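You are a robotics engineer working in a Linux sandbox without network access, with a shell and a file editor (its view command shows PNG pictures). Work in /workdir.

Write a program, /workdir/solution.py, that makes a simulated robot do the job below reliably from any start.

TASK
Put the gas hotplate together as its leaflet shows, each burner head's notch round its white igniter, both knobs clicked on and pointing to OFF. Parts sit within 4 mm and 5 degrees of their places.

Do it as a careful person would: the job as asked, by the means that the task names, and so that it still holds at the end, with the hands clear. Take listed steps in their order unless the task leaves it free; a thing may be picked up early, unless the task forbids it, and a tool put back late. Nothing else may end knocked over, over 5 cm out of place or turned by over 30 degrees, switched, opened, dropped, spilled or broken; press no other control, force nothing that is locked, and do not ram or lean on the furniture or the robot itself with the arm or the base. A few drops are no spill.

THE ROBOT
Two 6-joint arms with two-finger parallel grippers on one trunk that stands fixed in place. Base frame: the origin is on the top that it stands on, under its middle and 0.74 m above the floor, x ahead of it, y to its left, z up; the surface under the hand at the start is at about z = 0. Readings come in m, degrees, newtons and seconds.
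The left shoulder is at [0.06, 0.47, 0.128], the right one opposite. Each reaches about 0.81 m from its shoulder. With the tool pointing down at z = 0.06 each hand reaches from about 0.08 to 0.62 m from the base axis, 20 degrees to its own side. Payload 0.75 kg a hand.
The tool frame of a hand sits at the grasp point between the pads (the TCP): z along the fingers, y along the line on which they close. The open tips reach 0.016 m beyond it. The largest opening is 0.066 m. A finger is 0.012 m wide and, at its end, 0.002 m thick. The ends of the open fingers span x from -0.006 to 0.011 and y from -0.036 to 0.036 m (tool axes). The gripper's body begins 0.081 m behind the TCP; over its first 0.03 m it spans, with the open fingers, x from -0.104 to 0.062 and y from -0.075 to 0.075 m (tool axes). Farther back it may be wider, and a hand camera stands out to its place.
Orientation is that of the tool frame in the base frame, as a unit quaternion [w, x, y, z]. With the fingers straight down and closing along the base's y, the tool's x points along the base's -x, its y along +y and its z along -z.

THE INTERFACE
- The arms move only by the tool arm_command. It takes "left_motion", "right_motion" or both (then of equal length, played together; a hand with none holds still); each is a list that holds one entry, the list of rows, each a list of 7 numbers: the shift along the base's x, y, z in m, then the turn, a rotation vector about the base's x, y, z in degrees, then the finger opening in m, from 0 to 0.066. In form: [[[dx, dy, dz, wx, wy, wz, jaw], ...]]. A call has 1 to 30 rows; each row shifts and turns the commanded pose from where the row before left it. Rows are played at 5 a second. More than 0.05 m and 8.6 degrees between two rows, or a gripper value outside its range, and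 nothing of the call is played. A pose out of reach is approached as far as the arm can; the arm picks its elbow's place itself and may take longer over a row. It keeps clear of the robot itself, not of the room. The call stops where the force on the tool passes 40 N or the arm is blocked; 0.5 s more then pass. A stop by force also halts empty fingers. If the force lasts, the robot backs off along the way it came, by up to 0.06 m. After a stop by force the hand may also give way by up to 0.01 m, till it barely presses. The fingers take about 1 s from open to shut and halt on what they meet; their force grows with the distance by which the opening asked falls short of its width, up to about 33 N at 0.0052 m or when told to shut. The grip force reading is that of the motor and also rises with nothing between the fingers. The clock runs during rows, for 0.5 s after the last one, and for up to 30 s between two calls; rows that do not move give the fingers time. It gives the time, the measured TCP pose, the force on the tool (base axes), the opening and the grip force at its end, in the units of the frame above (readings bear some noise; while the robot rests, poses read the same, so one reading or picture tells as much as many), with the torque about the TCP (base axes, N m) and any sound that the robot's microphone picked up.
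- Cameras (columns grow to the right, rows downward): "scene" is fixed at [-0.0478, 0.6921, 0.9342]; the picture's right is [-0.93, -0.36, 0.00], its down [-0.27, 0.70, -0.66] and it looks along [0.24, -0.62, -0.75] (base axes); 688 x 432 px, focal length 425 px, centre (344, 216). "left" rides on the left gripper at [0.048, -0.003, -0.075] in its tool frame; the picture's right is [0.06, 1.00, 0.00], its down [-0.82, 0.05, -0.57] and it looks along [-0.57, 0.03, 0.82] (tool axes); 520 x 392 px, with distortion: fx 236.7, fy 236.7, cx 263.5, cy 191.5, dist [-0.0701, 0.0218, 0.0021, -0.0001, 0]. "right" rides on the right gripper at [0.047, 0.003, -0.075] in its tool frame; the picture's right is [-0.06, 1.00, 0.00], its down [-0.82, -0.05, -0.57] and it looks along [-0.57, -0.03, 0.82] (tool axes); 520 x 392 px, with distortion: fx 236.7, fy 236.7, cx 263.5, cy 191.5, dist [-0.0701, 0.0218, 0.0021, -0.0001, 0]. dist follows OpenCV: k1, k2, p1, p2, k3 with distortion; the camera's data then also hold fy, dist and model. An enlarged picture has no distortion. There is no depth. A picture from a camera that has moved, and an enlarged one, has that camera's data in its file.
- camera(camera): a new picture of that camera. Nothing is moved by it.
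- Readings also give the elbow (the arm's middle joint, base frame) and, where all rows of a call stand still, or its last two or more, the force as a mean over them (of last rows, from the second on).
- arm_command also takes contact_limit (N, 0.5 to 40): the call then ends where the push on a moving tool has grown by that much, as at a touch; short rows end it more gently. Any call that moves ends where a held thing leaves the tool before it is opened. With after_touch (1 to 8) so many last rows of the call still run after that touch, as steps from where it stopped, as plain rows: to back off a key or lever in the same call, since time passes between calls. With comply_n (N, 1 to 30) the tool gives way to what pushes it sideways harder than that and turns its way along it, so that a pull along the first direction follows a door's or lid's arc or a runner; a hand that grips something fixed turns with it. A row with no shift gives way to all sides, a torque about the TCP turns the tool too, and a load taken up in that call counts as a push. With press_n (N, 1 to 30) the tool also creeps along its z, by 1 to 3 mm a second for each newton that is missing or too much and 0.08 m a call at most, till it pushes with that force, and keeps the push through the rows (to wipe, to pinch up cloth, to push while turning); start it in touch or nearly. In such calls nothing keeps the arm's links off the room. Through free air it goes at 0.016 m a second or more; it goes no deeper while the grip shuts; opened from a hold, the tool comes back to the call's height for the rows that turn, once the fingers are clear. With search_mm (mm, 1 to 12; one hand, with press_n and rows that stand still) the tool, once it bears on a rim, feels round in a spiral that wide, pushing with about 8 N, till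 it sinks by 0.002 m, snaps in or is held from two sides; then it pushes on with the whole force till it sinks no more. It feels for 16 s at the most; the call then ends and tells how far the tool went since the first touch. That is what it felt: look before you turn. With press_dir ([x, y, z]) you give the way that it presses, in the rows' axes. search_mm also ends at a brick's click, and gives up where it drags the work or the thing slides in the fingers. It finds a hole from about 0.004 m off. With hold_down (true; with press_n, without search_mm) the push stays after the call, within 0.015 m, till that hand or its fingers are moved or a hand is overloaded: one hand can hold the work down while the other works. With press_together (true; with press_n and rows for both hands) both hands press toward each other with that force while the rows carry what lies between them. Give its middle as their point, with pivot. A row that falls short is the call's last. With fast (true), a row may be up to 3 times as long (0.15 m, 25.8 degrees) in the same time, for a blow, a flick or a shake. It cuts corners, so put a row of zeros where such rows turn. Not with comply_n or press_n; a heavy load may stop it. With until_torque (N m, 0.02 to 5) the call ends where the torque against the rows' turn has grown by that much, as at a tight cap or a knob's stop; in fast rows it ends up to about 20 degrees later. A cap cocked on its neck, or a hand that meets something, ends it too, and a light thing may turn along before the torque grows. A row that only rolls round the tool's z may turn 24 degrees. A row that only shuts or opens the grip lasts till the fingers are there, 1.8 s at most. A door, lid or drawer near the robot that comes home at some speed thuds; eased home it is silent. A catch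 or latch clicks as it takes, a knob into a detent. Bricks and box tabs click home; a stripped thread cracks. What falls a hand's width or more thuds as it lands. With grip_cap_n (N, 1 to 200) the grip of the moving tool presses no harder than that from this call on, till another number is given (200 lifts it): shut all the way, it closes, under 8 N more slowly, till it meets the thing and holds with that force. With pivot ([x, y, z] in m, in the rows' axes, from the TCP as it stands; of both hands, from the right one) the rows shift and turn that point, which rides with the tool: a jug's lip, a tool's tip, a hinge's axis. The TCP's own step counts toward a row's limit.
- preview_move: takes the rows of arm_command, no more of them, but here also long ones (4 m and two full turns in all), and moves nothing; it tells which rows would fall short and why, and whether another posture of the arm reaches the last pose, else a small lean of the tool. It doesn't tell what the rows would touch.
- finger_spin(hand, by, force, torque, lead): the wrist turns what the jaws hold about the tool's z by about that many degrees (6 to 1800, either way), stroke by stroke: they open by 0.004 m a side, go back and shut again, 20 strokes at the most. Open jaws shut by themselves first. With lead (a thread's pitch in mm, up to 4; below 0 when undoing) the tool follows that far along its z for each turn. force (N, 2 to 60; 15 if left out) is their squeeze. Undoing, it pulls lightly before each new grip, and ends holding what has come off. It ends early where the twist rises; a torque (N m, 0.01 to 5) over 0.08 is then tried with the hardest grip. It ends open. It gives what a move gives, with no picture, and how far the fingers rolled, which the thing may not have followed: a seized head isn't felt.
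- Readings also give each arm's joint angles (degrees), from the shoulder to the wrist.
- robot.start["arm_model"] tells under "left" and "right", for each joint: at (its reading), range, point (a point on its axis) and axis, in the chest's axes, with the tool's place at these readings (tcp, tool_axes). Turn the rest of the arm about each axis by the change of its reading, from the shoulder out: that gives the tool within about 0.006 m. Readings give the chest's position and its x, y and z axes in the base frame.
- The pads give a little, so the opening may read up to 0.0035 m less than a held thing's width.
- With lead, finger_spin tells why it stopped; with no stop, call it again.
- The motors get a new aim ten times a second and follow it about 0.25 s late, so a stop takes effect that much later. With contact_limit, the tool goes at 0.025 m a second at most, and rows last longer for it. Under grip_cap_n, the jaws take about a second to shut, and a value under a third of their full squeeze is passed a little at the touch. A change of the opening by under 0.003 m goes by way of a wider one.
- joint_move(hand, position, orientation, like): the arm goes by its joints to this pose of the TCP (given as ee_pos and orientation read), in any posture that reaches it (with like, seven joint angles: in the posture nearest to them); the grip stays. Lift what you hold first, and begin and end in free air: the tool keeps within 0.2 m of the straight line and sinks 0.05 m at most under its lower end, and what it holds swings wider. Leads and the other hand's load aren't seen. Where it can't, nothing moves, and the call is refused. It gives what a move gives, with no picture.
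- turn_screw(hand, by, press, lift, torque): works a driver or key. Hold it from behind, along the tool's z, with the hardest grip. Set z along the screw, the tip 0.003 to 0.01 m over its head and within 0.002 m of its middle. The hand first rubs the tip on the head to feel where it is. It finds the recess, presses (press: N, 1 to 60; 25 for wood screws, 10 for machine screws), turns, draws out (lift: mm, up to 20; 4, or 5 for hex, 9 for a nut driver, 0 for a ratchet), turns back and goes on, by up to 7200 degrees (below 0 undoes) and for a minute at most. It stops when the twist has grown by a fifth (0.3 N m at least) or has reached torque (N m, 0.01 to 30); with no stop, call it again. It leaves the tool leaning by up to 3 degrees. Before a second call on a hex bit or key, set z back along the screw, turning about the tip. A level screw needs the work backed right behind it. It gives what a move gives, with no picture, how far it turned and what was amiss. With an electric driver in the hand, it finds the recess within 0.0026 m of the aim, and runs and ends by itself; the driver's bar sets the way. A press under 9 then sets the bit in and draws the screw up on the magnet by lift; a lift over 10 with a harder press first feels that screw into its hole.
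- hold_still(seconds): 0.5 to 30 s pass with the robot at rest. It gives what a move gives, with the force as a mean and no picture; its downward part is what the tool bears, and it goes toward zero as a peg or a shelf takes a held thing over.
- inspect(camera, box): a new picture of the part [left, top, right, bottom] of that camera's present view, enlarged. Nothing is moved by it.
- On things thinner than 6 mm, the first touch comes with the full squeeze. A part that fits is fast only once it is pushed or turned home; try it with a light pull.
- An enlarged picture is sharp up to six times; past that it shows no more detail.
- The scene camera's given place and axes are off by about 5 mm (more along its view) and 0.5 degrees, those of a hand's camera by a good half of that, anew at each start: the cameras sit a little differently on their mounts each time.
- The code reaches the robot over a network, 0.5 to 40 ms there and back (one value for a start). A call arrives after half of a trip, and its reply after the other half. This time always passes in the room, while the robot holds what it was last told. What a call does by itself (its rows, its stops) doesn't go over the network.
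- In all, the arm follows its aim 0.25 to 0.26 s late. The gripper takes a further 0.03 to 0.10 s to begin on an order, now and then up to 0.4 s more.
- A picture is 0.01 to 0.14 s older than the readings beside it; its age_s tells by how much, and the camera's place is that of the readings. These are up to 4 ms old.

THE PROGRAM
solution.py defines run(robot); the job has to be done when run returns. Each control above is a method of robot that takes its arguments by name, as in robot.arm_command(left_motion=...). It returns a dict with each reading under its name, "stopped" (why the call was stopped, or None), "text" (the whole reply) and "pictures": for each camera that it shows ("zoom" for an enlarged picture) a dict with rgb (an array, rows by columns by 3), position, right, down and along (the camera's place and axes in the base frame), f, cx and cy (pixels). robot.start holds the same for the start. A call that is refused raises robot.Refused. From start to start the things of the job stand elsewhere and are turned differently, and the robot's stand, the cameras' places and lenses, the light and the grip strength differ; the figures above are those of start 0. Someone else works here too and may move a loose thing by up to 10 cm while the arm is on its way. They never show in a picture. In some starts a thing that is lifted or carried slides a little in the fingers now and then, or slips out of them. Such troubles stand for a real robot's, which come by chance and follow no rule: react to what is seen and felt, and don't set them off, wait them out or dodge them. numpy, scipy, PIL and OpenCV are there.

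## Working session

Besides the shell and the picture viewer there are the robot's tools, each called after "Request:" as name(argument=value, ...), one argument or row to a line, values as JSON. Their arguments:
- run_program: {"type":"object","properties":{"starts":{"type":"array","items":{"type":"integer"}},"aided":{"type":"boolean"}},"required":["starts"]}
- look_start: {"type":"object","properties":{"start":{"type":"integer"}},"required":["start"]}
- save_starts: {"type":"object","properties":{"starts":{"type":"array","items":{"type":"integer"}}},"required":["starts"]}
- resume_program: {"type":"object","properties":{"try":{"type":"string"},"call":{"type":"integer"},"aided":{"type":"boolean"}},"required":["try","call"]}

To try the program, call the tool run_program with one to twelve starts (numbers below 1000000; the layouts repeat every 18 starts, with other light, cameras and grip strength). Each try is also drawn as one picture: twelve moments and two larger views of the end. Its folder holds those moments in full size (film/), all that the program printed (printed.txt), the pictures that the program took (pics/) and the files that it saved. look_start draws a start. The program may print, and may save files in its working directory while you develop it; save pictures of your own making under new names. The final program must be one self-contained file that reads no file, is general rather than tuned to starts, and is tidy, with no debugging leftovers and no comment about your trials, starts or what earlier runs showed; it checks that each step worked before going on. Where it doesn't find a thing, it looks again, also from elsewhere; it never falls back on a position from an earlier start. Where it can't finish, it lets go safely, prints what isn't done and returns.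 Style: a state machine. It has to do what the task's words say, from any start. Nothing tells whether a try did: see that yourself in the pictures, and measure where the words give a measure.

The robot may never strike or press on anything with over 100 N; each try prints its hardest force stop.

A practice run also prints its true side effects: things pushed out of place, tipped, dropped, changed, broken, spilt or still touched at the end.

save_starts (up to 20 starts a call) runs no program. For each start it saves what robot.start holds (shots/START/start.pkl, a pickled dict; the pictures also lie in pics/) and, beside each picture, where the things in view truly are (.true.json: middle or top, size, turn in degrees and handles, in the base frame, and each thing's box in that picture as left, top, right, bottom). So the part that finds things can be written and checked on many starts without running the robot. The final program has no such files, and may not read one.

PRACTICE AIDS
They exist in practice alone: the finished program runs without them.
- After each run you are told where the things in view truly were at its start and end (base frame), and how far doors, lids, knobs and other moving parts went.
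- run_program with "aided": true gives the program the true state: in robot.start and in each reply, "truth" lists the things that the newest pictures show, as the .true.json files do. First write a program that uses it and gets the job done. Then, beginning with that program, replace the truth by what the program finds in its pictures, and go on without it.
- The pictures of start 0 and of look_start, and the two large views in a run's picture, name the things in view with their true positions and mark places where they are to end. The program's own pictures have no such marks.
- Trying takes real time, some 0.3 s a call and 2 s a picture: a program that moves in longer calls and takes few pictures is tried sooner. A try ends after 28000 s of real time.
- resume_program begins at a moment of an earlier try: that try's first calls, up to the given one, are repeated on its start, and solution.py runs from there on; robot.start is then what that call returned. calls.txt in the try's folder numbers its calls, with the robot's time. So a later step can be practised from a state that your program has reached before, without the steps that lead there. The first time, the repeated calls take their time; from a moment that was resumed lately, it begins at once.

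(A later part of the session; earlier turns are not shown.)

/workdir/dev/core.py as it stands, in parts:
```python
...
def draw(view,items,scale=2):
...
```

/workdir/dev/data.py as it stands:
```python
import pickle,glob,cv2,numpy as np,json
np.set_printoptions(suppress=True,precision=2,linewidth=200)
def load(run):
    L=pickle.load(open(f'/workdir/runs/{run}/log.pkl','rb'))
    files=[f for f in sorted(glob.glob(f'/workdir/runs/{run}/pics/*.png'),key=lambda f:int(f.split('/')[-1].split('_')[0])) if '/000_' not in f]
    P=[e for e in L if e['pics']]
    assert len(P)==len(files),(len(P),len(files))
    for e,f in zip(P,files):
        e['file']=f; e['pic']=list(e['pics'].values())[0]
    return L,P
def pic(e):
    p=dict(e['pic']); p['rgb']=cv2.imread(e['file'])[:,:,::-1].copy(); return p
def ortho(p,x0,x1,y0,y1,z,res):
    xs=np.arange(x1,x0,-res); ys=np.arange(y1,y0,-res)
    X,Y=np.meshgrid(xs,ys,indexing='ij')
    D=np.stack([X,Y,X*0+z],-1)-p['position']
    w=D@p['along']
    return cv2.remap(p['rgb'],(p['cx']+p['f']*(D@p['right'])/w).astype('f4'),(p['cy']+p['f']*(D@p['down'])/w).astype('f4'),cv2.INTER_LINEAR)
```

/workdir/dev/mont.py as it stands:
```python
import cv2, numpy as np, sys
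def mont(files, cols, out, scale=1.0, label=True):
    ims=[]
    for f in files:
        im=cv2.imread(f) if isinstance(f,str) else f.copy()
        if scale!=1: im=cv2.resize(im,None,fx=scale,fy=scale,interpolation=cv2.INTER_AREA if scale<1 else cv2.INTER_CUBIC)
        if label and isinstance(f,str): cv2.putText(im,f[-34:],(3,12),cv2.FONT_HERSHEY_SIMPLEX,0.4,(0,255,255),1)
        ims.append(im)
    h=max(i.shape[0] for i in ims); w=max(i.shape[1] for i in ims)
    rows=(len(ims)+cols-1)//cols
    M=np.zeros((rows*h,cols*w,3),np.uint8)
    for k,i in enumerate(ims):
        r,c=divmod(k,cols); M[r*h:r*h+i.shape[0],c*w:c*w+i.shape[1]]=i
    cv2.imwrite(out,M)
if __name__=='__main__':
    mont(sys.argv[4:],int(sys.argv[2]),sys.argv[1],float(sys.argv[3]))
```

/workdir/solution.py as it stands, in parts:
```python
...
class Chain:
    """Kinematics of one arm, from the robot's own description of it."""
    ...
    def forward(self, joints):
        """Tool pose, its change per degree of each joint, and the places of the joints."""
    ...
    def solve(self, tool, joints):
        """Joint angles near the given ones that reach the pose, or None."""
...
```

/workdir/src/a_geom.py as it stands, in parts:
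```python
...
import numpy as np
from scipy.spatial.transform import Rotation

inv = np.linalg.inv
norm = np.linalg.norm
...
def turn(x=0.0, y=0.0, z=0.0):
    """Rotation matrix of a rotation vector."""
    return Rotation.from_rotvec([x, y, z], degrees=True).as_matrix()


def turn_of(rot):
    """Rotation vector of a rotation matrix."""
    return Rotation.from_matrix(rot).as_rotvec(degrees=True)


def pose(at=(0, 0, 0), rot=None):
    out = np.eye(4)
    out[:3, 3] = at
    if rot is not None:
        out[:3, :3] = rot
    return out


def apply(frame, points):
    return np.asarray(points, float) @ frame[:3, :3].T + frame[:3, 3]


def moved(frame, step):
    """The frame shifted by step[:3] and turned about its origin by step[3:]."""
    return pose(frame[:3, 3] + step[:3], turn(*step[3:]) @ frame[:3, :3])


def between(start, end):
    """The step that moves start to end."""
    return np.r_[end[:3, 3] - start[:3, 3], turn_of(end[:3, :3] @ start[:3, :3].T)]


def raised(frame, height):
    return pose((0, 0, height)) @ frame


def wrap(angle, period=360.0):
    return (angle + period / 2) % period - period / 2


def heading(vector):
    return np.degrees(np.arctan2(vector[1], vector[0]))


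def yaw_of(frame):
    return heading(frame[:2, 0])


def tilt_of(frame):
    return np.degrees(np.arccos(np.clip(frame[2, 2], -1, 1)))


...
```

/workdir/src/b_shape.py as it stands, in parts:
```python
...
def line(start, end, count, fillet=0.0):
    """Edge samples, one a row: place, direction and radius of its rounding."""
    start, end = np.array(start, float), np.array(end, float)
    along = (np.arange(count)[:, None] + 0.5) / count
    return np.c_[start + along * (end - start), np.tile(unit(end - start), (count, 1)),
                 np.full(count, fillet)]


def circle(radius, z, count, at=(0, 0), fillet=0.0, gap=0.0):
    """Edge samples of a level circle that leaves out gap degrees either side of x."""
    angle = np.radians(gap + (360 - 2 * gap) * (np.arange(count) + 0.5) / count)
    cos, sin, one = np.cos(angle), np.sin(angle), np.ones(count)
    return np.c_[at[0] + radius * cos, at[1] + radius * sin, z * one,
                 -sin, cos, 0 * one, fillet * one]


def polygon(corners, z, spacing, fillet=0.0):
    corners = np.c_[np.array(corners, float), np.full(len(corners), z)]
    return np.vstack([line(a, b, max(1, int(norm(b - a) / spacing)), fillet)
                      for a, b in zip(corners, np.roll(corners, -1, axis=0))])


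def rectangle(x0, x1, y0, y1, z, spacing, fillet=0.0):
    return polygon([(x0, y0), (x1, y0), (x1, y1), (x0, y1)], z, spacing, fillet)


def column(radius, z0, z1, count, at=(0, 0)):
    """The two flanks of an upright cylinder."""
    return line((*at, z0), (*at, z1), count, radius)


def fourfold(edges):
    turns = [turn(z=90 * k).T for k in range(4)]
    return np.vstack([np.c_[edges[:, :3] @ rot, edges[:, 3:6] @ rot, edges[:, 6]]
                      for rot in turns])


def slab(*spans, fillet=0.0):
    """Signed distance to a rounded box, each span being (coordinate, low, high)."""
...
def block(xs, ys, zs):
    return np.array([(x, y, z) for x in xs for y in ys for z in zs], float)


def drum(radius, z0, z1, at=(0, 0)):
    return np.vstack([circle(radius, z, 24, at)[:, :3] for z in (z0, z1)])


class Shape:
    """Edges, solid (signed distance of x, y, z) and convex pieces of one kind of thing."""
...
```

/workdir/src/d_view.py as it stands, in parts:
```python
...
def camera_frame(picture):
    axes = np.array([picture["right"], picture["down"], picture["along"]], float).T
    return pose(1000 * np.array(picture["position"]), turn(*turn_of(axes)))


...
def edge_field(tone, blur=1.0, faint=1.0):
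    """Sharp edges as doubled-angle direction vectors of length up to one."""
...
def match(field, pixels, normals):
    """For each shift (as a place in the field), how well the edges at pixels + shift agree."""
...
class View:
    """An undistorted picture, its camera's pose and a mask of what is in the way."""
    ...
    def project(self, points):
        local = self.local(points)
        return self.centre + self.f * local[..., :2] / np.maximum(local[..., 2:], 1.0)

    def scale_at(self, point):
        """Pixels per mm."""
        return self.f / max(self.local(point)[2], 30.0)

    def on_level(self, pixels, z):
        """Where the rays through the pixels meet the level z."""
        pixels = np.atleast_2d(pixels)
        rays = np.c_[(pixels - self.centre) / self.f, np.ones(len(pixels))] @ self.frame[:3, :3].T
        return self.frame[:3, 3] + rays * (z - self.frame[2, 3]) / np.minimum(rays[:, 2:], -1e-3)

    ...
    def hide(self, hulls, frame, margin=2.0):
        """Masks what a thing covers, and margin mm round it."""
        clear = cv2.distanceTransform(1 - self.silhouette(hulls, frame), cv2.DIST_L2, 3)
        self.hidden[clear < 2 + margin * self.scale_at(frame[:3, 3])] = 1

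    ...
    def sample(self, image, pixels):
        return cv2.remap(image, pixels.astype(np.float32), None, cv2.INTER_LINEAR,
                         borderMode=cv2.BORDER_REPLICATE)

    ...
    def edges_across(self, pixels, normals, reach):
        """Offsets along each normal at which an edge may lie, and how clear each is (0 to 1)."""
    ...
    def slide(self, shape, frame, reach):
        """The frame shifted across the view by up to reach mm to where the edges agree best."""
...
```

View /workdir/pics/m1.png

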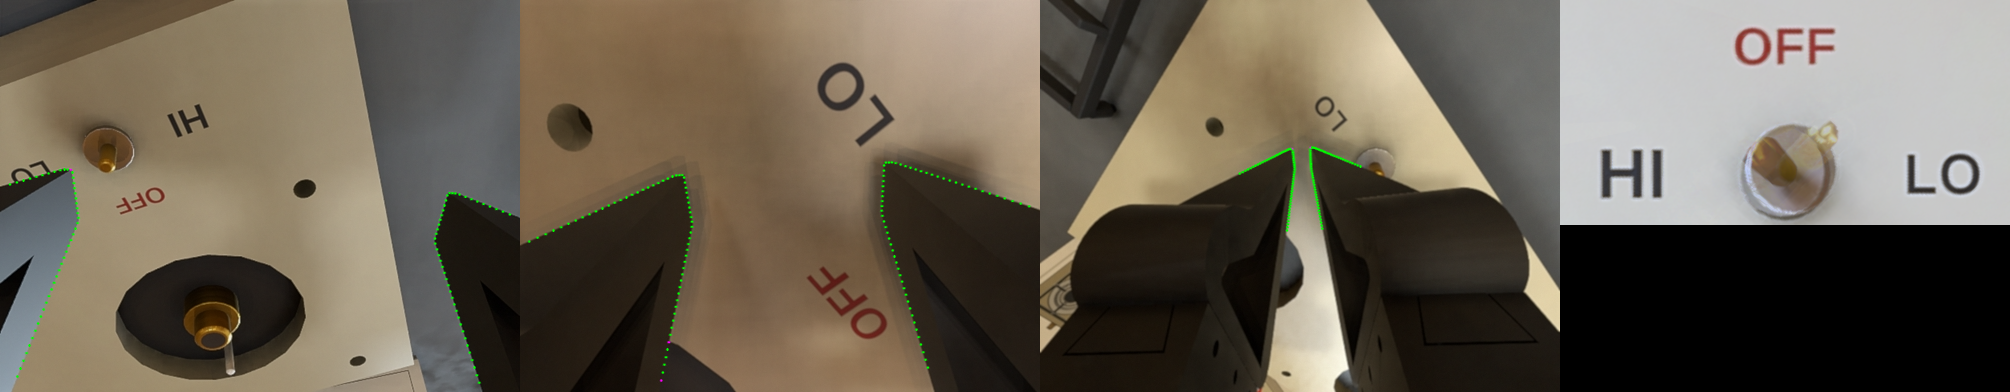

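```bash
cd /workdir/src
cat > c_things.py <<'E'
# --------------------------------------------------------------------------
# The things. A part's frame is in the middle of its underside, with x toward
# its notch or pointer. The hotplate's is on its top between the burners, with
# x toward the igniters and OFF.
# --------------------------------------------------------------------------

PLATE_HEIGHT = 62.0
BURNER_Y = 88.0
STEM_X = -108.0
IGNITER_X = 25.0
FOOT_SPAN = 63.0
FINGERTIP = np.array([3.3, 0.0, 16.0])
TOOL_DOWN = np.diag([-1.0, 1.0, -1.0])


def plate_shape():
    def solid(x, y, z):
        y = np.abs(y)
        well, stem = np.hypot(x, y - BURNER_Y), np.hypot(x - STEM_X, y - BURNER_Y)
        body = slab((x, -141, 81), (y, -181, 181), (z, -PLATE_HEIGHT, 0))
        return np.minimum.reduce([
            np.maximum(body, -slab((well, -50, 46.2), (z, -13.2, 50))),
            slab((well, -14, 14), (z, -30, -2.3)),
            slab((well, -9, 8.6), (z, -30, 11), fillet=2),
            slab((stem, -9, 8.7), (z, -9, 2.1)),
            slab((stem, -3, 2.8), (z, -9, 13), fillet=1)])

    lettering = np.vstack([
        rectangle(-4.6, 5.0, 24.8, 26.6, 0, 2), rectangle(-4.6, 5.0, 28.6, 30.4, 0, 2),
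        rectangle(-4.6, 5.0, 35.0, 36.8, 0, 2), rectangle(-3.7, 4.1, -25.9, -24.5, 0, 2),
        rectangle(-3.7, -2.4, -30.0, -24.5, 0, 2), circle(4.0, 0, 12, (0.15, -35.05)),
        circle(2.7, 0, 8, (0.15, -35.05)), circle(3.65, 0, 12, (25.7, 6.4)),
        circle(2.5, 0, 8, (25.7, 6.4)), rectangle(22.1, 29.4, 0.3, 1.6, 0, 2),
        rectangle(22.1, 29.4, -6.1, -4.8, 0, 2), rectangle(28.2, 29.4, -3.6, 1.6, 0, 2),
        rectangle(28.2, 29.4, -10.0, -4.8, 0, 2)])
    edges = [rectangle(-141.2, 81.1, -181.2, 181.2, 0, 5)]
    for y in (BURNER_Y, -BURNER_Y):
        well, stem, igniter = (0, y), (STEM_X, y), (IGNITER_X, y)
        edges += [circle(4.15, 0, 16, (a, y + b))
                  for a in (FOOT_SPAN, -FOOT_SPAN) for b in (FOOT_SPAN, -FOOT_SPAN)]
        edges += [circle(46.2, 0, 40, well), circle(14.05, -2.3, 28, well),
                  column(14.05, -13, -2.3, 4, well), column(8.65, -2.3, 9, 4, well),
                  circle(6.65, 8.8, 20, well, fillet=2), circle(5.75, 11.3, 14, well),
                  column(2.2, -13, 13, 10, igniter), circle(8.7, 2.1, 28, stem),
                  column(2.8, 2.1, 12, 6, stem), circle(1.8, 12, 12, stem, fillet=1),
                  lettering + [*stem, 0, 0, 0, 0, 0]]
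    return Shape(edges, solid, [block((-141, 81), (-181, 181), (-PLATE_HEIGHT, 0))])


def leaflet_shape():
    """The leaning board; its frame is on the table in the middle of its front edge."""
    depth, half, height = 153.0, 210.0, 265.0
    slope = np.hypot(depth, height)

    def solid(x, y, z):
        return np.maximum(slab((x, 0, 193), (y, -half, half), (z, -height, height)),
                          (z * depth - x * height) / slope)

    corners = np.array([(0, -half, 1), (0, half, 1), (depth, half, height), (depth, -half, height)])
    edges = [line(a, b, 40) for a, b in zip(corners, np.roll(corners, -1, axis=0))]
    return Shape(edges, solid, [np.vstack([corners, block((193,), (-half, half), (0,))])])


def pan_shape():
    def solid(x, y, z):
        r = np.hypot(x, y)
        return np.minimum.reduce([
            slab((r, 55.4, 58), (z, 11, 20)), slab((r, 43.4, 58), (z, 11, 13)),
            slab((r - 0.4 * z, 38.2, 40.6), (z, 0, 13)), slab((r, 31.9, 40.6), (z, 0, 2))])

    edges = [circle(58, 20, 90), circle(55.4, 20, 90), circle(58, 11, 60), circle(43.4, 13, 60),
             circle(39, 2, 40), circle(31.9, 2, 60)]
    return Shape(edges, solid, [np.vstack([drum(58, 11, 20), drum(41, 0, 11)])])


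def notch_edges():
    cos, sin = np.cos(np.radians(9)), np.sin(np.radians(9))
    return np.vstack([line((20 * cos, 20 * s, 8.8), (30 * cos, 30 * s, 8.8), 14)
                      for s in (sin, -sin)])


def head_shape():
    def solid(x, y, z):
        r = np.hypot(x, y)
        notch = np.minimum(x * np.tan(np.radians(9)) - np.abs(y), r - 19.6)
        return np.minimum.reduce([
            np.maximum(slab((r, 9.55, 30), (z, 0, 8.8)), notch),
            slab((r, 15.5, 19.6), (z, 0, 20)), slab((r, 9.55, 19.6), (z, 0, 13))])

    edges = [circle(30, 8.8, 80, gap=10), circle(30, 0, 30, gap=10), circle(19.6, 20, 60),
             circle(15.5, 20, 60), circle(9.55, 13, 40), notch_edges()]
    return Shape(edges, solid, [drum(30, 0, 9), drum(20, 9, 20)])


def cap_shape():
    def solid(x, y, z):
        r = np.hypot(x, y)
        return np.minimum.reduce([
            slab((r, -23, 22.5), (z, 6.5, 15), fillet=2), slab((r, -23, 22.5), (z, 6.5, 12)),
            slab((r, -13, 13), (z, 0, 10))])

    edges = [circle(20.5, 13, 110, fillet=2), circle(22.5, 6.5, 90), column(22.5, 6.5, 13, 3)]
    return Shape(edges, solid, [drum(22.5, 6, 15), drum(13, 0, 6)])


def grate_shape():
    def solid(x, y, z):
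        out, aside = np.maximum(np.abs(x), np.abs(y)), np.minimum(np.abs(x), np.abs(y))
        foot = np.hypot(out - FOOT_SPAN, aside - FOOT_SPAN)
        prong = np.maximum(slab((out, 27, 65), (aside, -3, 2.9), (z, 0, 42)), 42.7 - 0.21 * out - z)
        return np.minimum.reduce([
            slab((out, 59.8, 66.3), (z, 20, 30)), prong,
            slab((foot, -7, 6.5), (z, 8, 22)), slab((foot, -3, 3), (z, 0, 20))])

    foot = (FOOT_SPAN, FOOT_SPAN)
    side = [line((x, -55, z), (x, 55, z), 22) for x in (59.8, 66.3) for z in (20, 30)]
    side += [line((27, y, 42), (58, y, 42), 10) for y in (2.9, -2.9)]
    side += [line((27, y, 37), (58, y, 30.5), 8) for y in (2.9, -2.9)]
    side += [line((27, -2.5, z), (27, 2.5, z), 3) for z in (37, 42)]
    side += [column(6.5, 8, 20, 4, foot), circle(6.5, 8, 16, foot), column(3, 0, 8, 3, foot)]
    hulls = [block((59, 67), (-67, 67), (20, 30)), block((27, 66), (-3, 3), (30, 42)),
             drum(6.5, 0, 24, foot)]
    return Shape([fourfold(np.vstack(side))], solid,
                 [hull @ turn(z=90 * k) for hull in hulls for k in range(4)])


def pointer_edges():
    return polygon([(16.5, 0), (1, 3.6), (1, -3.6)], 27.1, 1.0)


def knob_shape():
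    def solid(x, y, z):
        return np.minimum(slab((np.hypot(x, y), -19, 19), (z, 0, 12.3)),
                          slab((x, -18, 18), (y, -5, 5), (z, 5, 27), fillet=2))

    edges = [circle(19, 0, 80), circle(19, 12.3, 80), column(19, 0, 12.3, 6),
             rectangle(-16, 16, -3, 3, 25, 1.7, fillet=2), pointer_edges()]
    edges += [column(2, 13.5, 25, 5, (x, y)) for x in (16, -16) for y in (3, -3)]
    return Shape(edges, solid, [drum(19, 0, 12.3), block((-18, 18), (-5, 5), (12, 27))])


def finger_shape(gap):
    """The fingers as their own camera sees them, in the tool's frame."""
    edges, hulls = [], []
    for side in (1, -1):
        def place(points):
            return (np.array(points, float) + (0, gap / 2, 0)) * (1, side, 1)

        outline = place([(-12.4, 2.9, -14), (-1.6, -0.15, 15.75), (8.2, -0.05, 16),
                         (8.2, 1.5, 16), (13.9, 15.5, -14)])
        edges += [line(a, b, n) for a, b, n in zip(outline, outline[1:], (24, 12, 2, 24))]
        hulls += [np.vstack([outline, place([(-28, 6, -55), (-28, 34, -55), (21.7, 34.6, -55),
                                             (21.7, 6, -55)])]),
                  place(block((0, 22.5), (7, 40), (-27, -70)))]
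    return Shape(edges, lambda x, y, z: np.ones_like(x), hulls)


def hand_points(gap):
    """Points on the outside of the fingers, the gripper's body and the camera."""
    half = gap / 2
    levels = [(16, -2, 8, half, half + 2), (1, -7, 11, half + 1, half + 9),
              (-14, -13, 14, half + 3, half + 16), (-32, -20, 22, half + 5, half + 38),
              (-55, -28, 22, half + 6, half + 40)]
    points = [block((x0, x1), (y0, y1, -y0, -y1), (z,)) for z, x0, x1, y0, y1 in levels]
    points.append(block(np.linspace(-104, 62, 5), np.linspace(-75, 75, 5), (-81, -120)))
    points.append(block((40, 70), (-25, 25), (-62,)))
    return np.vstack(points)


def joined(shape, others):
    """One shape made of a shape and others, these given as (shape, pose in its frame)."""
    def solid(x, y, z):
        distance = shape.solid(x, y, z)
        for other, frame in others:
            rows = inv(frame)[:3].astype(np.float32)
            distance = np.minimum(distance, other.solid(*[a * x + b * y + c * z + d
                                                          for a, b, c, d in rows]))
        return distance

    edges = [shape.edges] + [
        np.c_[apply(frame, other.edges[:, :3]), other.edges[:, 3:6] @ frame[:3, :3].T,
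              other.edges[:, 6]] for other, frame in others]
    return Shape([e[e[:, 6] >= 0] for e in edges], solid, shape.hulls)


@dataclass(eq=False)
class Hold:
    """A way to hold a part: the fingertips' place on it and the hand's heading."""
    at: tuple
    yaw: float
    width: float
    opening: float
    cost: float = 0.0

    def tool(self, lean=0.0):
        """The tool's pose in the part's frame, leant about the line on which it closes."""
        rot = turn(z=self.yaw) @ turn(y=lean) @ TOOL_DOWN
        at = np.array(self.at) + (0, 0, 4 * abs(np.sin(np.radians(lean))))
        return pose(at - rot @ FINGERTIP, rot)


def holds_round(step, at, yaws, width, opening, cost=0.0):
    """The same hold at every step degrees round a part."""
    return [Hold(turn(z=angle) @ at, angle + yaw, width, opening, cost)
            for angle in range(0, 360, step) for yaw in yaws]


@dataclass(eq=False)
class Kind:
    name: str
    shape: Shape
    plan: list             # level edges that stand out from afar
    radius: float
    height: float
    period: float          # turn after which it looks the same; 0 if it is round
    seat: tuple            # x and z of its place on the hotplate
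    entry: float           # z at which it first meets what it goes on
    play: float            # how far off it may be on going in
    holds: list
    marks: object = None   # edges that tell which way it points


PLATE = plate_shape()
PLATE_PLAN = [rectangle(-141, 81, -181, 181, 0, 6), circle(46, 0, 70, (0, BURNER_Y)),
              circle(46, 0, 70, (0, -BURNER_Y))]
LEAFLET = leaflet_shape()
PAN = Kind("drip pan", pan_shape(), [circle(58, 19, 90), circle(43.4, 12, 50), circle(32, 2, 50)],
           radius=58, height=20, period=0, seat=(0, -11), entry=15, play=1.2,
           holds=holds_round(15, (0, 56.7, 14.3), (0, 180), 2.5, 16))
HEAD = Kind("burner head", head_shape(),
            [circle(30, 8, 80), circle(19.5, 19, 30), circle(15.5, 19, 30), circle(9.5, 12, 24)],
            radius=30, height=20, period=360, seat=(0, -2.3), entry=15, play=0.5,
            holds=holds_round(15, (0, 0, 10.8), (0,), 39, 54), marks=notch_edges())
CAP = Kind("burner cap", cap_shape(), [circle(22.7, 12, 80)],
           radius=22.5, height=15, period=0, seat=(0, 11.2), entry=18, play=0.6,
           holds=holds_round(15, (0, 0, 6.5), (0,), 45, 60))
GRATE = Kind("grate", grate_shape(),
             [fourfold(line((x, -56, 26), (x, 56, 26), 30)) for x in (59, 67)]
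             + [fourfold(line((28, y, 39), (56, y, 39), 10)) for y in (3, -3)],
             radius=96, height=42, period=90, seat=(0, -8), entry=0, play=0.6,
             holds=holds_round(90, (12, 63, 19), (0,), 7, 22)
             + holds_round(90, (-12, 63, 19), (180,), 7, 22))
KNOB = Kind("knob", knob_shape(), [circle(19.3, 8, 60)],
            radius=19, height=27, period=360, seat=(STEM_X, 2.5), entry=13, play=0.4,
            holds=holds_round(180, (0, 0, 14), (0,), 10, 26), marks=pointer_edges())
LEAFLET_ORDER = (PAN, HEAD, CAP, GRATE, KNOB)


E
sed -i '1s/^/from dataclasses import dataclass\n\n/' a_geom.py
cat > f_arm.py <<'E'
class Trouble(Exception):
    """A move was stopped or is out of reach."""


class Arm:
    """One arm with its camera. Poses given and taken are the true ones, not the read ones."""

    FRICTION = np.array([0.08, 0.9, 0.33, 0.08, 0.22, 0.2])   # degrees that each joint trails
    OPEN = 66.0

    def __init__(self, robot, side):
        self.robot, self.side = robot, side
        start = robot.start
        chest = pose(1000 * np.array(start["chest position"]),
                     turn(*turn_of(np.array(start["chest axes"]).T)))
        self.chain = Chain(start["arm_model"][side], chest)
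        self.shoulder = self.chain.points[1]
        self.offsets = np.zeros(6)    # true less read joint angles
        self.fix = np.eye(4)          # what the offsets leave over at the place of work
        self.lag = np.zeros(6)        # commanded less read joint angles
        self.jaw = self.OPEN
        self.sounds = ""
        self._take(start)
        self.lens = start["pictures"][side]
        self.given_mount = inv(self.chain.forward(self.joints)[0]) @ camera_frame(self.lens)
        self.mount = self.given_mount

    def _take(self, reply):
        def reading(name):
            return np.array(reply[f"{self.side}_{name}"], float)

        read = pose(1000 * reading("ee_pos"),
                    Rotation.from_quat(np.roll(reading("orientation"), -1)).as_matrix())
        self._take_pose(read, reading("joint angles")[self.chain.used])
        self.gap = 1000 * float(reading("finger_gap"))
        self.force = reading("mean force" if f"{self.side}_mean force" in reply else "force")

    def _take_pose(self, read, near):
        joints = self.chain.solve(read, near)
        self.joints = near if joints is None else joints

    @property
    def tool(self):
        return self.fix @ self.chain.forward(self.joints + self.offsets)[0]

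    def outward(self, point):
        """Heading from the shoulder to a point."""
        return heading(np.asarray(point)[:2] - self.shoulder[:2])

    def posture(self, tool):
        """Read joint angles, with elbow and wrist up, for a true pose; None if there are none."""
        chain, tool = self.chain, inv(self.fix) @ tool
        swing = wrap(self.outward(tool[:3, 3]) - self.outward(chain.tool[:3, 3]))
        joints = chain.rest + [swing * chain.axes[0, 2], 0, 0, 0, 0, 0]
        now, jacobian, _ = chain.forward(joints)
        joints[5] += wrap(yaw_of(tool) - yaw_of(now)) * jacobian[5, 5]
        joints = chain.solve(tool, joints)
        return None if joints is None else wrap(joints - self.offsets)

    def room(self, tool):
        """Degrees that the joints have left at a pose, a straight elbow counting as an end."""
        joints = self.posture(tool)
        return -180.0 if joints is None else min(self.chain.room(joints), (joints[2] - 28) / 2)

    def move(self, *goals, speed=40.0, touching=False):
        """Goes through the poses, round the shoulder, leading each joint by its friction."""
        path = [self.joints]
        for goal in goals:
            path += self._leg(path[-1], goal, speed)
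        lag, aims = self.lag, [self.joints + self.lag]
        for before, after in zip(path, path[1:]):
            way = np.sign(after - before)
            missing = np.maximum(self.FRICTION - lag * way, 0)
            lead = way * missing * np.minimum(1, np.abs(after - before) / 0.12)
            lag = lag + lead
            if len(aims) == 1 and np.abs(lead).max() > 0.5:
                aims.append(before + lag)
            aims.append(after + lag)
        self._play(aims)
        if not touching:
            self.lag = np.where(np.abs(self.joints - path[0]) > 0.4, lag, self.lag)
            self.lag = np.clip(self.lag, -self.FRICTION, self.FRICTION)

    def _leg(self, first, goal, speed):
        last = self.posture(goal)
        if self.chain.room(last) < 1.5:
            raise Trouble("a pose is out of reach")
        start, end = (self.chain.forward(joints)[0] for joints in (first, last))
        polar = np.array([[norm(p[:2] - self.shoulder[:2]), self.outward(p), p[2]]
                          for p in (start[:3, 3], end[:3, 3])])
        count = max(norm(end[:3, 3] - start[:3, 3]) / speed, np.abs(last - first).max() / 7)
        path = [first]
        for share in np.linspace(0, 1, int(1.5 * count) + 2)[1:-1]:
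            share = share * share * (3 - 2 * share)
            radius, angle, z = polar[0] + share * (polar[1] - polar[0])
            at = np.r_[self.shoulder[:2], z] + turn(z=angle) @ (radius, 0, 0)
            blend = first + share * (last - first)
            joints = self.chain.solve(pose(at, self.chain.forward(blend)[0][:3, :3]), blend)
            path.append(joints if self.chain.room(joints) > 1.5 else blend)
        return path[1:] + [last]

    def _play(self, aims, rest=2, **options):
        """Plays commanded joint angles, the first being the present ones, as rows."""
        tools = [self.chain.forward(aim)[0] for aim in aims]
        rows = []
        for before, after in zip(tools, tools[1:]):
            step = between(before, after)
            parts = int(max(norm(step[:3]) / 49, norm(step[3:]) / 8.4)) + 1
            rows += [np.r_[step[:3] / 1000, step[3:]] / parts] * parts
        rows = [[*map(float, row), self.jaw / 1000] for row in rows + [np.zeros(6)] * rest]
        for first in range(0, len(rows), 30):
            motion = {f"{self.side}_motion": [rows[first:first + 30]]}
            reply = self.robot.arm_command(**motion, **options)
            self._take(reply)
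            self.sounds += " ".join(f"{key} {reply[key]} " for key in reply if "sound" in key)
            stop = reply["stopped"] or next((key for key in reply if "out of reach" in key), None)
            if stop:
                self.lag = np.zeros(6)
                raise Trouble(stop)
        self.lag = aims[-1] - self.joints

    def relax(self):
        """Takes the command back to where the arm is, so that it pushes on nothing."""
        self._play([self.joints + self.lag, self.joints])

    def set_jaw(self, opening, **options):
        self.jaw = float(np.clip(opening, 0, self.OPEN))
        self._play([self.joints + self.lag], rest=4, **options)

    def nudge(self, goal, drop=0.0, touching=False):
        """A small step toward a pose, taken sideways by the light joints and down by drop."""
        tool = self.tool
        jacobian = self.chain.forward(self.joints + self.offsets)[1]
        error = between(tool, goal)
        weights = np.array([1, 1, 0.05, 0.5, 0.5, 1])
        effort = np.diag([0.2, 30, 30, 0.2, 0.2, 0.2])
        rows = jacobian * weights[:, None]
        sideways = np.linalg.solve(rows.T @ rows + effort ** 2,
                                   rows.T @ (weights * error * [1, 1, 0, 1, 1, 1]))
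        self.move(raised(moved(tool, 0.8 * jacobian @ sideways), -drop), touching=touching)

    def settle(self, goal, within):
        """Nudges the tool till it is over or under the pose."""
        for _ in range(10):
            error = between(self.tool, goal)
            if norm(error[:2]) < within and abs(error[5]) < 0.4:
                return
            self.nudge(goal)

    def look(self, points=None, box=None):
        """A view enlarged on some points or a box of pixels, with the fingers masked."""
        if box is None:
            box = box_round(View(self.lens, self.tool @ self.mount), points)
        picture = self.robot.inspect(camera=self.side, box=box)["pictures"]["zoom"]
        self._take_pose(camera_frame(picture) @ inv(self.given_mount), self.joints)
        view = View(picture, self.tool @ self.mount)
        view.hide(finger_shape(self.gap).hulls, self.tool, margin=1.0)
        return view


def box_round(view, points):
    """The box of pixels that holds what the view can show of the points."""
    low, high = np.zeros(2), view.size
    if points is not None:
        pixels = view.project(points)
        low = np.clip(pixels.min(0), 0, view.size - view.size / 6)
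        high = np.clip(pixels.max(0), low + view.size / 6, view.size)
    return [int(value) for value in (*low, *high)]


E
cat > g_find.py <<'E'
# --------------------------------------------------------------------------
# Finding and measuring things
# --------------------------------------------------------------------------

WORKTOP = np.array([[-80.0, -720.0], [800.0, 720.0]])


class Overhead:
    """A view redrawn as seen from straight above, in which to search for level outlines."""

    def __init__(self, view, grain=1.25):
        self.view, self.grain, self.fields = view, grain, {}
        seen = view.on_level(block((0, view.size[0]), (0, view.size[1]), (0,))[:, :2], 0)
        seen = np.vstack([seen, view.on_level(view.project(seen), 110)])[:, :2]
        self.low = np.clip(seen.min(0), WORKTOP[0], WORKTOP[1] - 50)
        high = np.clip(seen.max(0), self.low + 50, WORKTOP[1])
        self.grid = np.dstack(np.meshgrid(*[np.arange(a, b, grain, dtype=np.float32)
                                            for a, b in zip(self.low, high)]))

    def field(self, z):
        if z not in self.fields:
            view = self.view
            pixels = view.project(np.dstack([self.grid, np.full(self.grid.shape[:2], z)]))
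            blur = max(0.4 * self.grain * view.scale_at(view.on_level(view.size / 2, z)[0]), 0.3)
            field = edge_field(view.sample(cv2.GaussianBlur(view.tone, (0, 0), blur), pixels))
            self.fields[z] = field * view.free(pixels)[..., None]
        return self.fields[z]

    def search(self, plan, level, yaws, least, count):
        """Up to count (score, pose) of an outline that stands on a level, best first."""
        plan = np.vstack(plan)
        best = np.full(self.grid.shape[:2], -1, np.float32)
        best_yaw = np.zeros_like(best)
        for yaw in yaws:
            rot, score = turn(z=yaw)[:2, :2], 0
            for z in np.unique(plan[:, 2]):
                edges = plan[plan[:, 2] == z]
                normals = (edges[:, 3:5] @ rot.T)[:, ::-1] * [1, -1]
                score += len(edges) / len(plan) * match(
                    self.field(level + z), edges[:, :2] @ rot.T / self.grain, normals)
            score = cv2.GaussianBlur(score, (0, 0), 0.7)
            best_yaw[score > best] = yaw
            best = np.maximum(best, score)
        found = []
        while len(found) < count and best.max() > least:
            _, score, _, (col, row) = cv2.minMaxLoc(best)
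            found.append((score, pose((*self.grid[row, col], level), turn(z=best_yaw[row, col]))))
            cv2.circle(best, (col, row), int(np.abs(plan[:, :2]).max() / self.grain), -1, -1)
        return found


def around(kind, frame, margin):
    """Points that enclose a part."""
    return apply(frame, drum(kind.radius + margin, 0, kind.height))


def redness(view, frame):
    """The share of red where a knob's skirt would be."""
    pixels = view.project(apply(frame, circle(13, 12, 24)[:, :3]))
    red, green, blue = view.sample(view.rgb, pixels[None])[0].astype(float).T
    free = view.free(pixels)
    return np.sum((red > 1.9 * np.maximum(green, blue)) & free) / max(free.sum(), 1)


def facing(view, kind, frame):
    """The frame turned about its axis to where the part's marks show best."""
    marks = Shape([kind.marks], kind.shape.solid, [])
    width = max(0.6 * view.scale_at(frame[:3, 3]), 1.0)

    def score(turned):
        _, points, pixels, normals = view.outline(marks, turned)
        if not len(points):
            return 0.0
        offset, clarity = view.edges_across(pixels, normals, int(2 * width) + 1)
        return (clarity * np.exp(-0.5 * (offset / width) ** 2)).max(1).sum()

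    return max((frame @ pose(rot=turn(z=yaw)) for yaw in range(0, 360, 3)), key=score)


def measure(view, kind, guess, reach, spread, turned=False):
    """Fits a part that is within reach mm of a guess; if turned, it may point any way."""
    fits = []
    for start in (guess, view.slide(kind.shape, guess, reach)[0]):
        middle = apply(start, (0, 0, kind.height / 2))
        level = apply(guess, (0, 0, kind.height / 2))[2]
        start = pose(view.on_level(view.project(middle), level)[0] - middle) @ start
        if turned and kind.marks is not None:
            centred = Fit([view], kind.shape, start, spread).frame
            start = facing(view, kind, centred)
        fits.append(Fit([view], kind.shape, start, spread))
    return max(fits, key=lambda fit: fit.support)


def believable(view, kind, fit):
    """Whether a fit has found a part of this kind."""
    if fit.count < 40 or (redness(view, fit.frame) > 0.5) != (kind is KNOB):
        return False
    return fit.support > 0.5


E
cat > h_bench.py <<'E'
# --------------------------------------------------------------------------
# What is known of the worktop
# --------------------------------------------------------------------------

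LYING = (10, 10, 1.5, 0.5, 0.5, 6)    # spread of a pose that rests on a level


@dataclass(eq=False)
class Part:
    kind: Kind
    frame: np.ndarray
    seated: bool = False


class Bench:
    """The hotplate, the leaflet, the parts, and the cameras' ways of finding them."""

    def __init__(self, robot):
        self.robot = robot
        self.arms = [Arm(robot, side) for side in ("left", "right")]
        self.lens = robot.start["pictures"]["scene"]
        self.scene_frame = camera_frame(self.lens)
        self.plate = self.leaflet = None
        self.parts = []

    def scene(self, points=None):
        """The scene camera's view, enlarged on some points."""
        box = box_round(View(self.lens, self.scene_frame), points)
        picture = self.robot.inspect(camera="scene", box=box)["pictures"]["zoom"]
        return View(picture, self.scene_frame)

    def park(self, arm):
        """Takes the hand up and over to its own side."""
        arm.fix = np.eye(4)
        tool = arm.tool
        rest = pose((arm.shoulder[0] + 230, arm.shoulder[1], 230), TOOL_DOWN)
        up = raised(tool, max(170 - tool[2, 3], 0))
        if norm(between(tool, rest)) > 25:
            arm.move(*([up] if arm.room(up) > 2 else []), rest)

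    def find_plate(self, look):
        """Searches the views that look(points) gives for the hotplate."""
        overhead = Overhead(look(None), grain=3.5)
        for _, guess in overhead.search(PLATE_PLAN, PLATE_HEIGHT, range(0, 360, 2), 0.15, 2):
            fit = Fit([look(apply(guess, 1.08 * PLATE.hulls[0]))], PLATE, guess,
                      (20, 20, 15, 3, 3, 5), slack=5)
            if fit.support > 0.55 and fit.count > 200:
                self.plate = pose((*fit.frame[:2, 3], PLATE_HEIGHT), turn(z=yaw_of(fit.frame)))
                return fit.frame
        return None

    def find_leaflet(self):
        """Looks for the board behind the hotplate, so as to keep the hands off it."""
        view = self.scene(apply(self.plate, block((80, 400), (-380, 380), (-62, 210))))
        starts = []
        for x, y, yaw in block((130, 190), (-100, 0, 100), range(-9, 10, 3)):
            guess = self.plate @ pose((x, y, -PLATE_HEIGHT), turn(z=yaw))
            start, score = view.slide(LEAFLET, guess, 70)
            middle = apply(start, (76, 0, 132))
            starts.append((score, pose(view.on_level(view.project(middle), 132)[0] - middle) @ start))
        starts.sort(key=lambda entry: -entry[0])
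        fit = max((Fit([view], LEAFLET, start, (50, 50, 3, 0.3, 0.3, 8), slack=10)
                   for _, start in starts[:8]), key=lambda fit: fit.support)
        self.leaflet = fit.frame if fit.support > 0.45 else None

    def sight_fingers(self, arm):
        """Corrects the camera's place on the hand by where it sees the fingertips."""
        shifts = []
        for opening in (66, 45, 30):
            arm.set_jaw(opening)
            fingers = finger_shape(arm.gap)
            view = arm.look(apply(arm.tool, block((-8, 18), (-42, 42), (-8, 18))))
            view.frame = arm.given_mount
            view.hidden[:] = 0
            view.smooth = np.minimum(view.smooth, 230) / 5
            starts = [view.slide(fingers, pose(depth * view.frame[:3, 2]), 8)[0]
                      for depth in (-4, 0, 4)]
            fit = max((Fit([view], fingers, np.eye(4), (4, 4, 4, 0.1, 0.1, 0.3), start=start)
                       for start in starts), key=lambda fit: fit.support)
            if fit.support > 0.6:
                shifts.append(between(np.eye(4), fit.frame))
        arm.set_jaw(arm.OPEN)
        if shifts:
            arm.mount = inv(moved(np.eye(4), np.median(shifts, axis=0))) @ arm.given_mount
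        return bool(shifts)

    def viewpoint(self, arm, target, distance, yaw, pitch=0.0):
        """The tool pose from which the camera looks at a point; yaw counts from straight out."""
        rot = turn(z=arm.outward(target) + yaw) @ turn(y=-pitch) @ TOOL_DOWN
        camera = pose(rot=rot) @ arm.mount
        return pose(target - distance * camera[:3, 2] - camera[:3, 3], rot)

    def sight_plate(self, arm):
        """Views the hotplate from several postures; gives (arm, joints, hotplate in camera)."""
        side = np.sign(apply(inv(self.plate), arm.shoulder)[1])
        sightings, fingers_seen = [], False
        for x, y, distance, yaw, pitch in (
                (-30, 30, 230, 50, -5), (-60, 0, 190, 55, -5), (-30, 60, 200, -70, -10),
                (-40, 60, 270, -10, 15), (-30, 80, 180, 0, -20), (-30, 70, 200, 120, -10),
                (-40, 70, 220, 80, 12)):
            goal = self.viewpoint(arm, apply(self.plate, (x, side * y, 0)), distance,
                                  side * yaw, pitch)
            if arm.room(goal) < 5:
                continue
            arm.move(goal)
            fingers_seen = fingers_seen or self.sight_fingers(arm)
            view = arm.look(box=[60, 0, 460, 300])
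            fits = []
            for twist in (-4, 0, 4):
                start = view.slide(PLATE, self.plate @ pose(rot=turn(z=twist)), 45)[0]
                fits.append(Fit([view], PLATE, start, (20, 20, 20, 6, 6, 6), slack=5))
            fit = max(fits, key=lambda fit: fit.support)
            if fit.support > 0.6 and fit.count > 200:
                sightings.append((arm, arm.joints, inv(view.frame) @ fit.frame))
        self.park(arm)
        return sightings if fingers_seen else []

    def calibrate(self, sightings):
        """Solves for the joint offsets and the hotplate's pose; gives the mean miss in mm."""
        def unpack(values):
            plate = moved(self.plate, np.r_[values[:2], 0, 0, 0, values[2]])
            own = dict(zip(self.arms, values[3:].reshape(2, 12)))
            return (plate, {arm: own[arm][:6] for arm in own},
                    {arm: moved(np.eye(4), own[arm][6:]) @ arm.mount for arm in own})

        def misses(values):
            plate, offsets, mounts = unpack(values)
            return np.array([
                between(plate, arm.chain.forward(joints + offsets[arm])[0] @ mounts[arm] @ seen)
                for arm, joints, seen in sightings])

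        spread = np.r_[15, 15, 2, np.tile([2, 0.7, 0.7, 4, 4, 5, 0.2, 0.2, 0.2, 0.3, 0.3, 0.2], 2)]
        noise = np.array([0.5, 0.5, 0.5, 0.15, 0.15, 0.15])
        values = least_squares(lambda v: np.r_[(misses(v) / noise).ravel(), v / spread],
                               np.zeros(len(spread)), loss="soft_l1", f_scale=2).x
        miss = norm(misses(values)[:, :3], axis=1).mean()
        self.plate, offsets, mounts = unpack(values)
        for arm in self.arms:
            arm.offsets, arm.mount = offsets[arm], mounts[arm]
        return miss

    def correct_scene_camera(self, seen):
        """Shifts and turns the scene camera so that it sees the hotplate where it is."""
        def misses(step):
            placed = moved(self.scene_frame, step) @ inv(self.scene_frame) @ seen
            return np.r_[between(self.plate, placed) / (1, 1, 1, 0.3, 0.3, 0.1),
                         step / (6, 6, 6, 0.5, 0.5, 0.5)]

        self.scene_frame = moved(self.scene_frame, least_squares(misses, np.zeros(6)).x)

    def lacking(self):
        return [kind for kind in LEAFLET_ORDER if sum(p.kind is kind for p in self.parts) < 2]

    def taken(self, kind, frame):
        """Whether something known is already where this part would be."""
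        middle = apply(frame, (0, 0, kind.height / 2))
        fixtures = [(PLATE, self.plate)] + [(LEAFLET, self.leaflet)] * (self.leaflet is not None)
        if any(shape.solid(*apply(inv(place), middle)) < 3 for shape, place in fixtures):
            return True
        if any(norm(middle[:2] - arm.shoulder[:2]) < 90 for arm in self.arms):
            return True
        return any(norm(middle[:2] - part.frame[:2, 3]) < 0.6 * max(kind.radius, part.kind.radius)
                   for part in self.parts)

    def spot(self, view, look):
        """Adds the parts that show in a view, each one checked in an enlarged view of its own."""
        view.hide(PLATE.hulls, self.plate)
        overhead = Overhead(view)
        for kind in (PAN, GRATE, KNOB, HEAD, CAP):
            if kind not in self.lacking():
                continue
            yaws = range(0, 90, 3) if kind is GRATE else (0,)
            for _, guess in overhead.search(kind.plan, 0, yaws, 0.25, 4):
                if kind not in self.lacking() or self.taken(kind, guess):
                    continue
                if (redness(view, guess) > 0.5) != (kind is KNOB):
                    continue
                close = look(around(kind, guess, 20))
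                fit = measure(close, kind, guess, 8, LYING, turned=True)
                if believable(close, kind, fit) and not self.taken(kind, fit.frame):
                    self.parts.append(Part(kind, fit.frame))

    def sweep(self, arm, stations):
        """Looks down on the worktop from stations given round the arm's shoulder."""
        inward = -np.sign(arm.shoulder[1])
        for angle, radius, height, pitch in stations:
            rot = turn(z=inward * angle)
            goal = pose(np.r_[arm.shoulder[:2], height] + rot @ (radius, 0, 0),
                        rot @ turn(y=-pitch) @ TOOL_DOWN)
            if self.lacking() and arm.room(goal) > 4:
                arm.move(goal)
                self.spot(arm.look(), arm.look)


E
sed -i 's/^from scipy.spatial.transform/from scipy.optimize import least_squares\nfrom scipy.spatial.transform/' a_geom.py
cd ../dev; cat > spy.py <<'E'

# ---- development only ----
import pickle, time, traceback
class Spy:
    def __init__(s, robot):
        s._r = robot; s.start = robot.start; s.Refused = robot.Refused; s.log = []; s.notes = []; s.truth = robot.start.get('truth'); s.t = 0
    def __getattr__(s, name):
        def call(**k):
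            r = getattr(s._r, name)(**k)
            e = {a: b for a, b in r.items() if a not in ('pictures', 'text')}
            e.update(n=len(s.log) + 1, call=name, args=k, tag=None, pics={c: {a: b for a, b in p.items() if a != 'rgb'} for c, p in r.get('pictures', {}).items()})
            s.log.append(e); s.t = r.get('time', s.t)
            if r.get('truth') and e['pics']: s.truth = r['truth']
            odd = {a: b for a, b in r.items() if a not in s.start and 'mean force' not in a and 'allow' not in a and 'times;' not in a and a not in ('truth', 'taken')}
            if odd: say('REPLY', odd)
            return r
        return call
SPY = None
def say(*a):
    print(f'[{len(SPY.log)} {SPY.t:.0f}s]', *[np.round(x, 2) if isinstance(x, (np.ndarray, float)) else x for x in a])
def note(what, **k):
    SPY.notes.append(dict(what=what, n=len(SPY.log), **k))
def vec(F): return between(np.eye(4), F)
def hook(owner, name, after):
    f = getattr(owner, name) if not isinstance(owner, dict) else owner[name]
    def g(*a, **k):
        r = f(*a, **k); after(r, *a, **k); return r
    g.__name__ = name
    if isinstance(owner, dict): owner[name] = g
    else: setattr(owner, name, g)
def _looked(v, arm, *a, **k):
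    v.n = len(SPY.log); SPY.log[-1].update(frame=v.frame, tool=arm.tool, gap=arm.gap, side=arm.side, joints=arm.joints)
def _scened(v, b, *a, **k):
    v.n = len(SPY.log); SPY.log[-1].update(frame=v.frame)
def true_of(kind, F):
    T = [t for t in SPY.truth or [] if kind.name in t['name']]
    if not T: return ''
    c = apply(F, (0, 0, kind.height / 2)); t = min(T, key=lambda t: norm(np.array(t['centre']) * 1000 - c))
    return f"| truth off {np.round(c - np.array(t['centre']) * 1000, 1)} yaw {wrap(yaw_of(F) - t['yaw'] - 90, kind.period) if kind.period else 0:.1f} tilt {t['tilt']}"
def _measured(fit, view, kind, guess, reach, spread, turned=False):
    note('measure', view=view.n, frame=view.frame, kind=kind.name, guess=guess, reach=reach, spread=spread, turned=turned, out=fit.frame, support=fit.support)
    say('  meas', kind.name, 'sup', fit.support, fit.count, 'at', fit.frame[:3, 3].round(1), f'yaw {yaw_of(fit.frame):.1f} tilt {tilt_of(fit.frame):.1f} d', between(guess, fit.frame).round(1), true_of(kind, fit.frame))
def _moved(r, arm, *goals, **k):
    note('move', side=arm.side, err=between(goals[-1], arm.tool), joints=arm.joints, want=arm.posture(goals[-1]), lag=arm.lag, force=arm.force, k=k, at=arm.tool[:3, 3])
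hook(Arm, 'look', _looked); hook(Bench, 'scene', _scened); hook(globals(), 'measure', _measured); hook(Arm, 'move', _moved)
hook(Bench, 'calibrate', lambda r, b, s: say('calib', len(s), 'miss', r, 'plate', vec(b.plate), *[(a.offsets.round(1), between(a.given_mount, a.mount).round(1)) for a in b.arms]))
hook(Bench, 'find_leaflet', lambda r, b: (note('leaflet', plate=b.plate, leaflet=b.leaflet), say('leaflet', None if b.leaflet is None else (apply(b.leaflet, (96, 0, 0)).round(), round(yaw_of(b.leaflet) - 90)))))
_run = run
def run(robot):
    global SPY
    np.set_printoptions(suppress=True, linewidth=200, legacy='1.25')
    SPY = Spy(robot); t = time.time()
    try: _run(SPY)
    except Exception: print(traceback.format_exc())
    finally:
        pickle.dump(SPY.log, open('log.pkl', 'wb')); pickle.dump(SPY.notes, open('notes.pkl', 'wb'))
        print(f'real {time.time() - t:.0f} s, cpu {time.process_time():.0f} s, pictures', sum(bool(e['pics']) for e in SPY.log)); print(' ' * 2100)
E
cat > x_survey.py <<'E'
def run(robot):
    b=Bench(robot)
    for a in b.arms: b.park(a)
    seen=b.find_plate(b.scene); say('plate',vec(seen))
    b.calibrate(sum((b.sight_plate(a) for a in b.arms),[]))
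    b.correct_scene_camera(seen); b.find_leaflet()
    b.lacking=lambda: list(LEAFLET_ORDER)
    for a in b.arms:
        b.sweep(a,[(0,170,240,5),(0,310,240,5),(8,420,240,12),(35,300,240,5),(60,180,240,8),(85,230,240,12)])
        b.park(a)
    say([(p.kind.name,p.frame[:2,3].round()) for p in b.parts])
    for s in(1,-1):
        for x in(0,330): b.scene(block((x,x+400),(s*100,s*650),(0,)))
E
cat > build.sh <<'E'
#!/bin/bash
# build.sh final | build.sh [extra files]
cd /workdir
if [ "$1" = final ]; then cat src/[a-z]_*.py > solution.py; else cat src/[a-z]_*.py "$@" dev/spy.py $POST > solution.py; fi
python3 -c "import ast;ast.parse(open('solution.py').read())" && wc -l solution.py
E
chmod +x build.sh; ./build.sh dev/x_survey.py; cat > t7.py <<'E'
from core import *
import time
class R: pass
for s in (0,9,15,16):
    r=R(); r.start=pickle.load(open(f'../shots/{s}/start.pkl','rb')); b=Bench(r)
    t=time.time(); v=View(b.lens,b.scene_frame); o=Overhead(v,3.5).search(PLATE_PLAN,62,range(0,360,2),.1,2); print(s,[(round(a,2),between(np.eye(4),F)) for a,F in o],time.time()-t)
b.plate=pose((370,-15,62))
for a in b.arms:
    for x,y,distance,yaw,pitch in((-30, 30, 230, 50, -5), (-60, 0, 190, 55, -5), (-30, 60, 200, -70, -10),(-40, 60, 270, -10, 15), (-30, 80, 180, 0, -20), (-30, 70, 200, 120, -10),(-40, 70, 220, 80, 12)):
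        side=np.sign(a.shoulder[1]); g=b.viewpoint(a,apply(b.plate,(x,side*y,0)),distance,side*yaw,pitch); print(g[:3,3].round(),a.posture(g).round(),round(a.room(g))) if side>0 else print(round(a.room(g)),end=' ')
ims=[]
for ci,p,M,g in pickle.load(open('fing.pkl','rb'))[5:10:2]:
    v=View(p,M); v.hide(finger_shape(g).hulls,pose((-2.2,0,0)),1.0); ims.append(draw(v,[],1))
mont(ims,3,'../pics/m1.png')
E
python3 t7.py
```

```text
1166 solution.py
0 [(0.38, array([371.5, -27. ,  62. ,   0. ,   0. ,   0. ])), (0.3, array([627., 414.,  62.,   0.,   0.,   0.]))] 1.735476016998291
9 [(0.42, array([371.5, -69. ,  62. ,   0. ,   0. ,   0. ])), (0.31, array([217.5, 375.5,  62. ,   0. ,   0. , 178. ]))] 1.5548529624938965
15 [(0.53, array([389. ,   2.6,  62. ,   0. ,   0. ,  -2. ])), (0.3, array([490.5, 622.1,  62. ,   0. ,   0. ,  90. ]))] 1.3990261554718018
16 [(0.45, array([350.5, -62. ,  62. ,   0. ,   0. ,   0. ])), (0.31, array([347. , 123.5,  62. ,   0. ,   0. ,   2. ]))] 1.5606040954589844
[266.  20. 181.] [64. 31. 54.  4. 98. 56.] 13
[256. -12. 147.] [66. 37. 49.  4. 96. 59.] 11
[367.  88. 160.] [ 55.  29.  61. -10.  93. -72.] 17
[270. 173. 175.] [ 53.  -7. 110.   4.  63. -16.] 41
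[321.  86. 148.] [ 56.  39.  49.   0. 112.   0.] 11
[322.   7. 160.] [ 57.  33.  55.   9.  87. 121.] 14
[241.  11. 148.] [ 73.  29.  65. -12.  88.  97.] 18
18 17 21 43 16 19 23 
```

View /workdir/pics/m1.png

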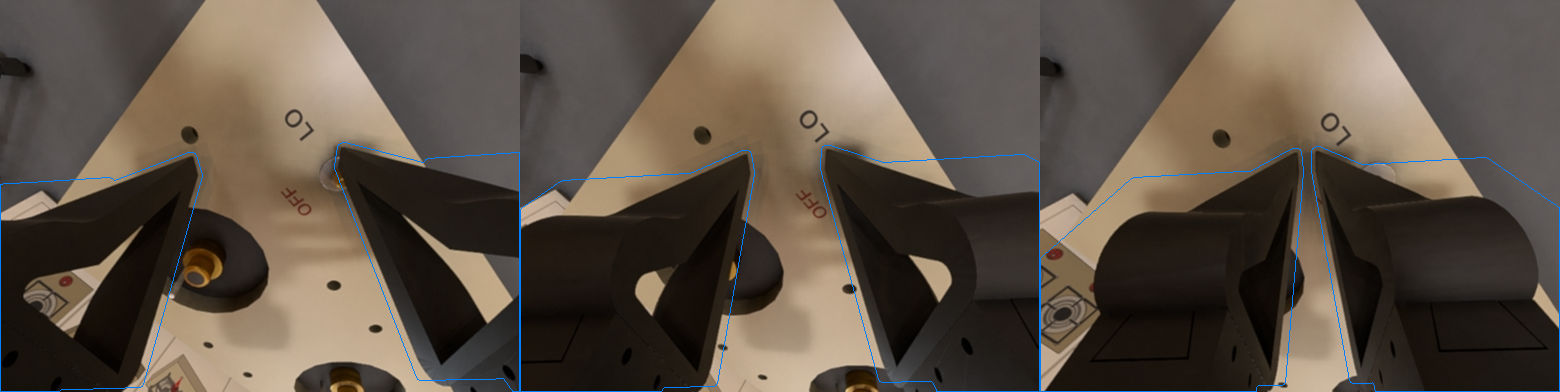

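```bash
cd /workdir; sed -i 's/place(block((0, 22.5), (7, 40), (-27, -70)))/place(block((0, 21), (8, 35), (-33, -75)))/' src/c_things.py; dev/build.sh dev/x_survey.py
```

```text
1166 solution.py
```

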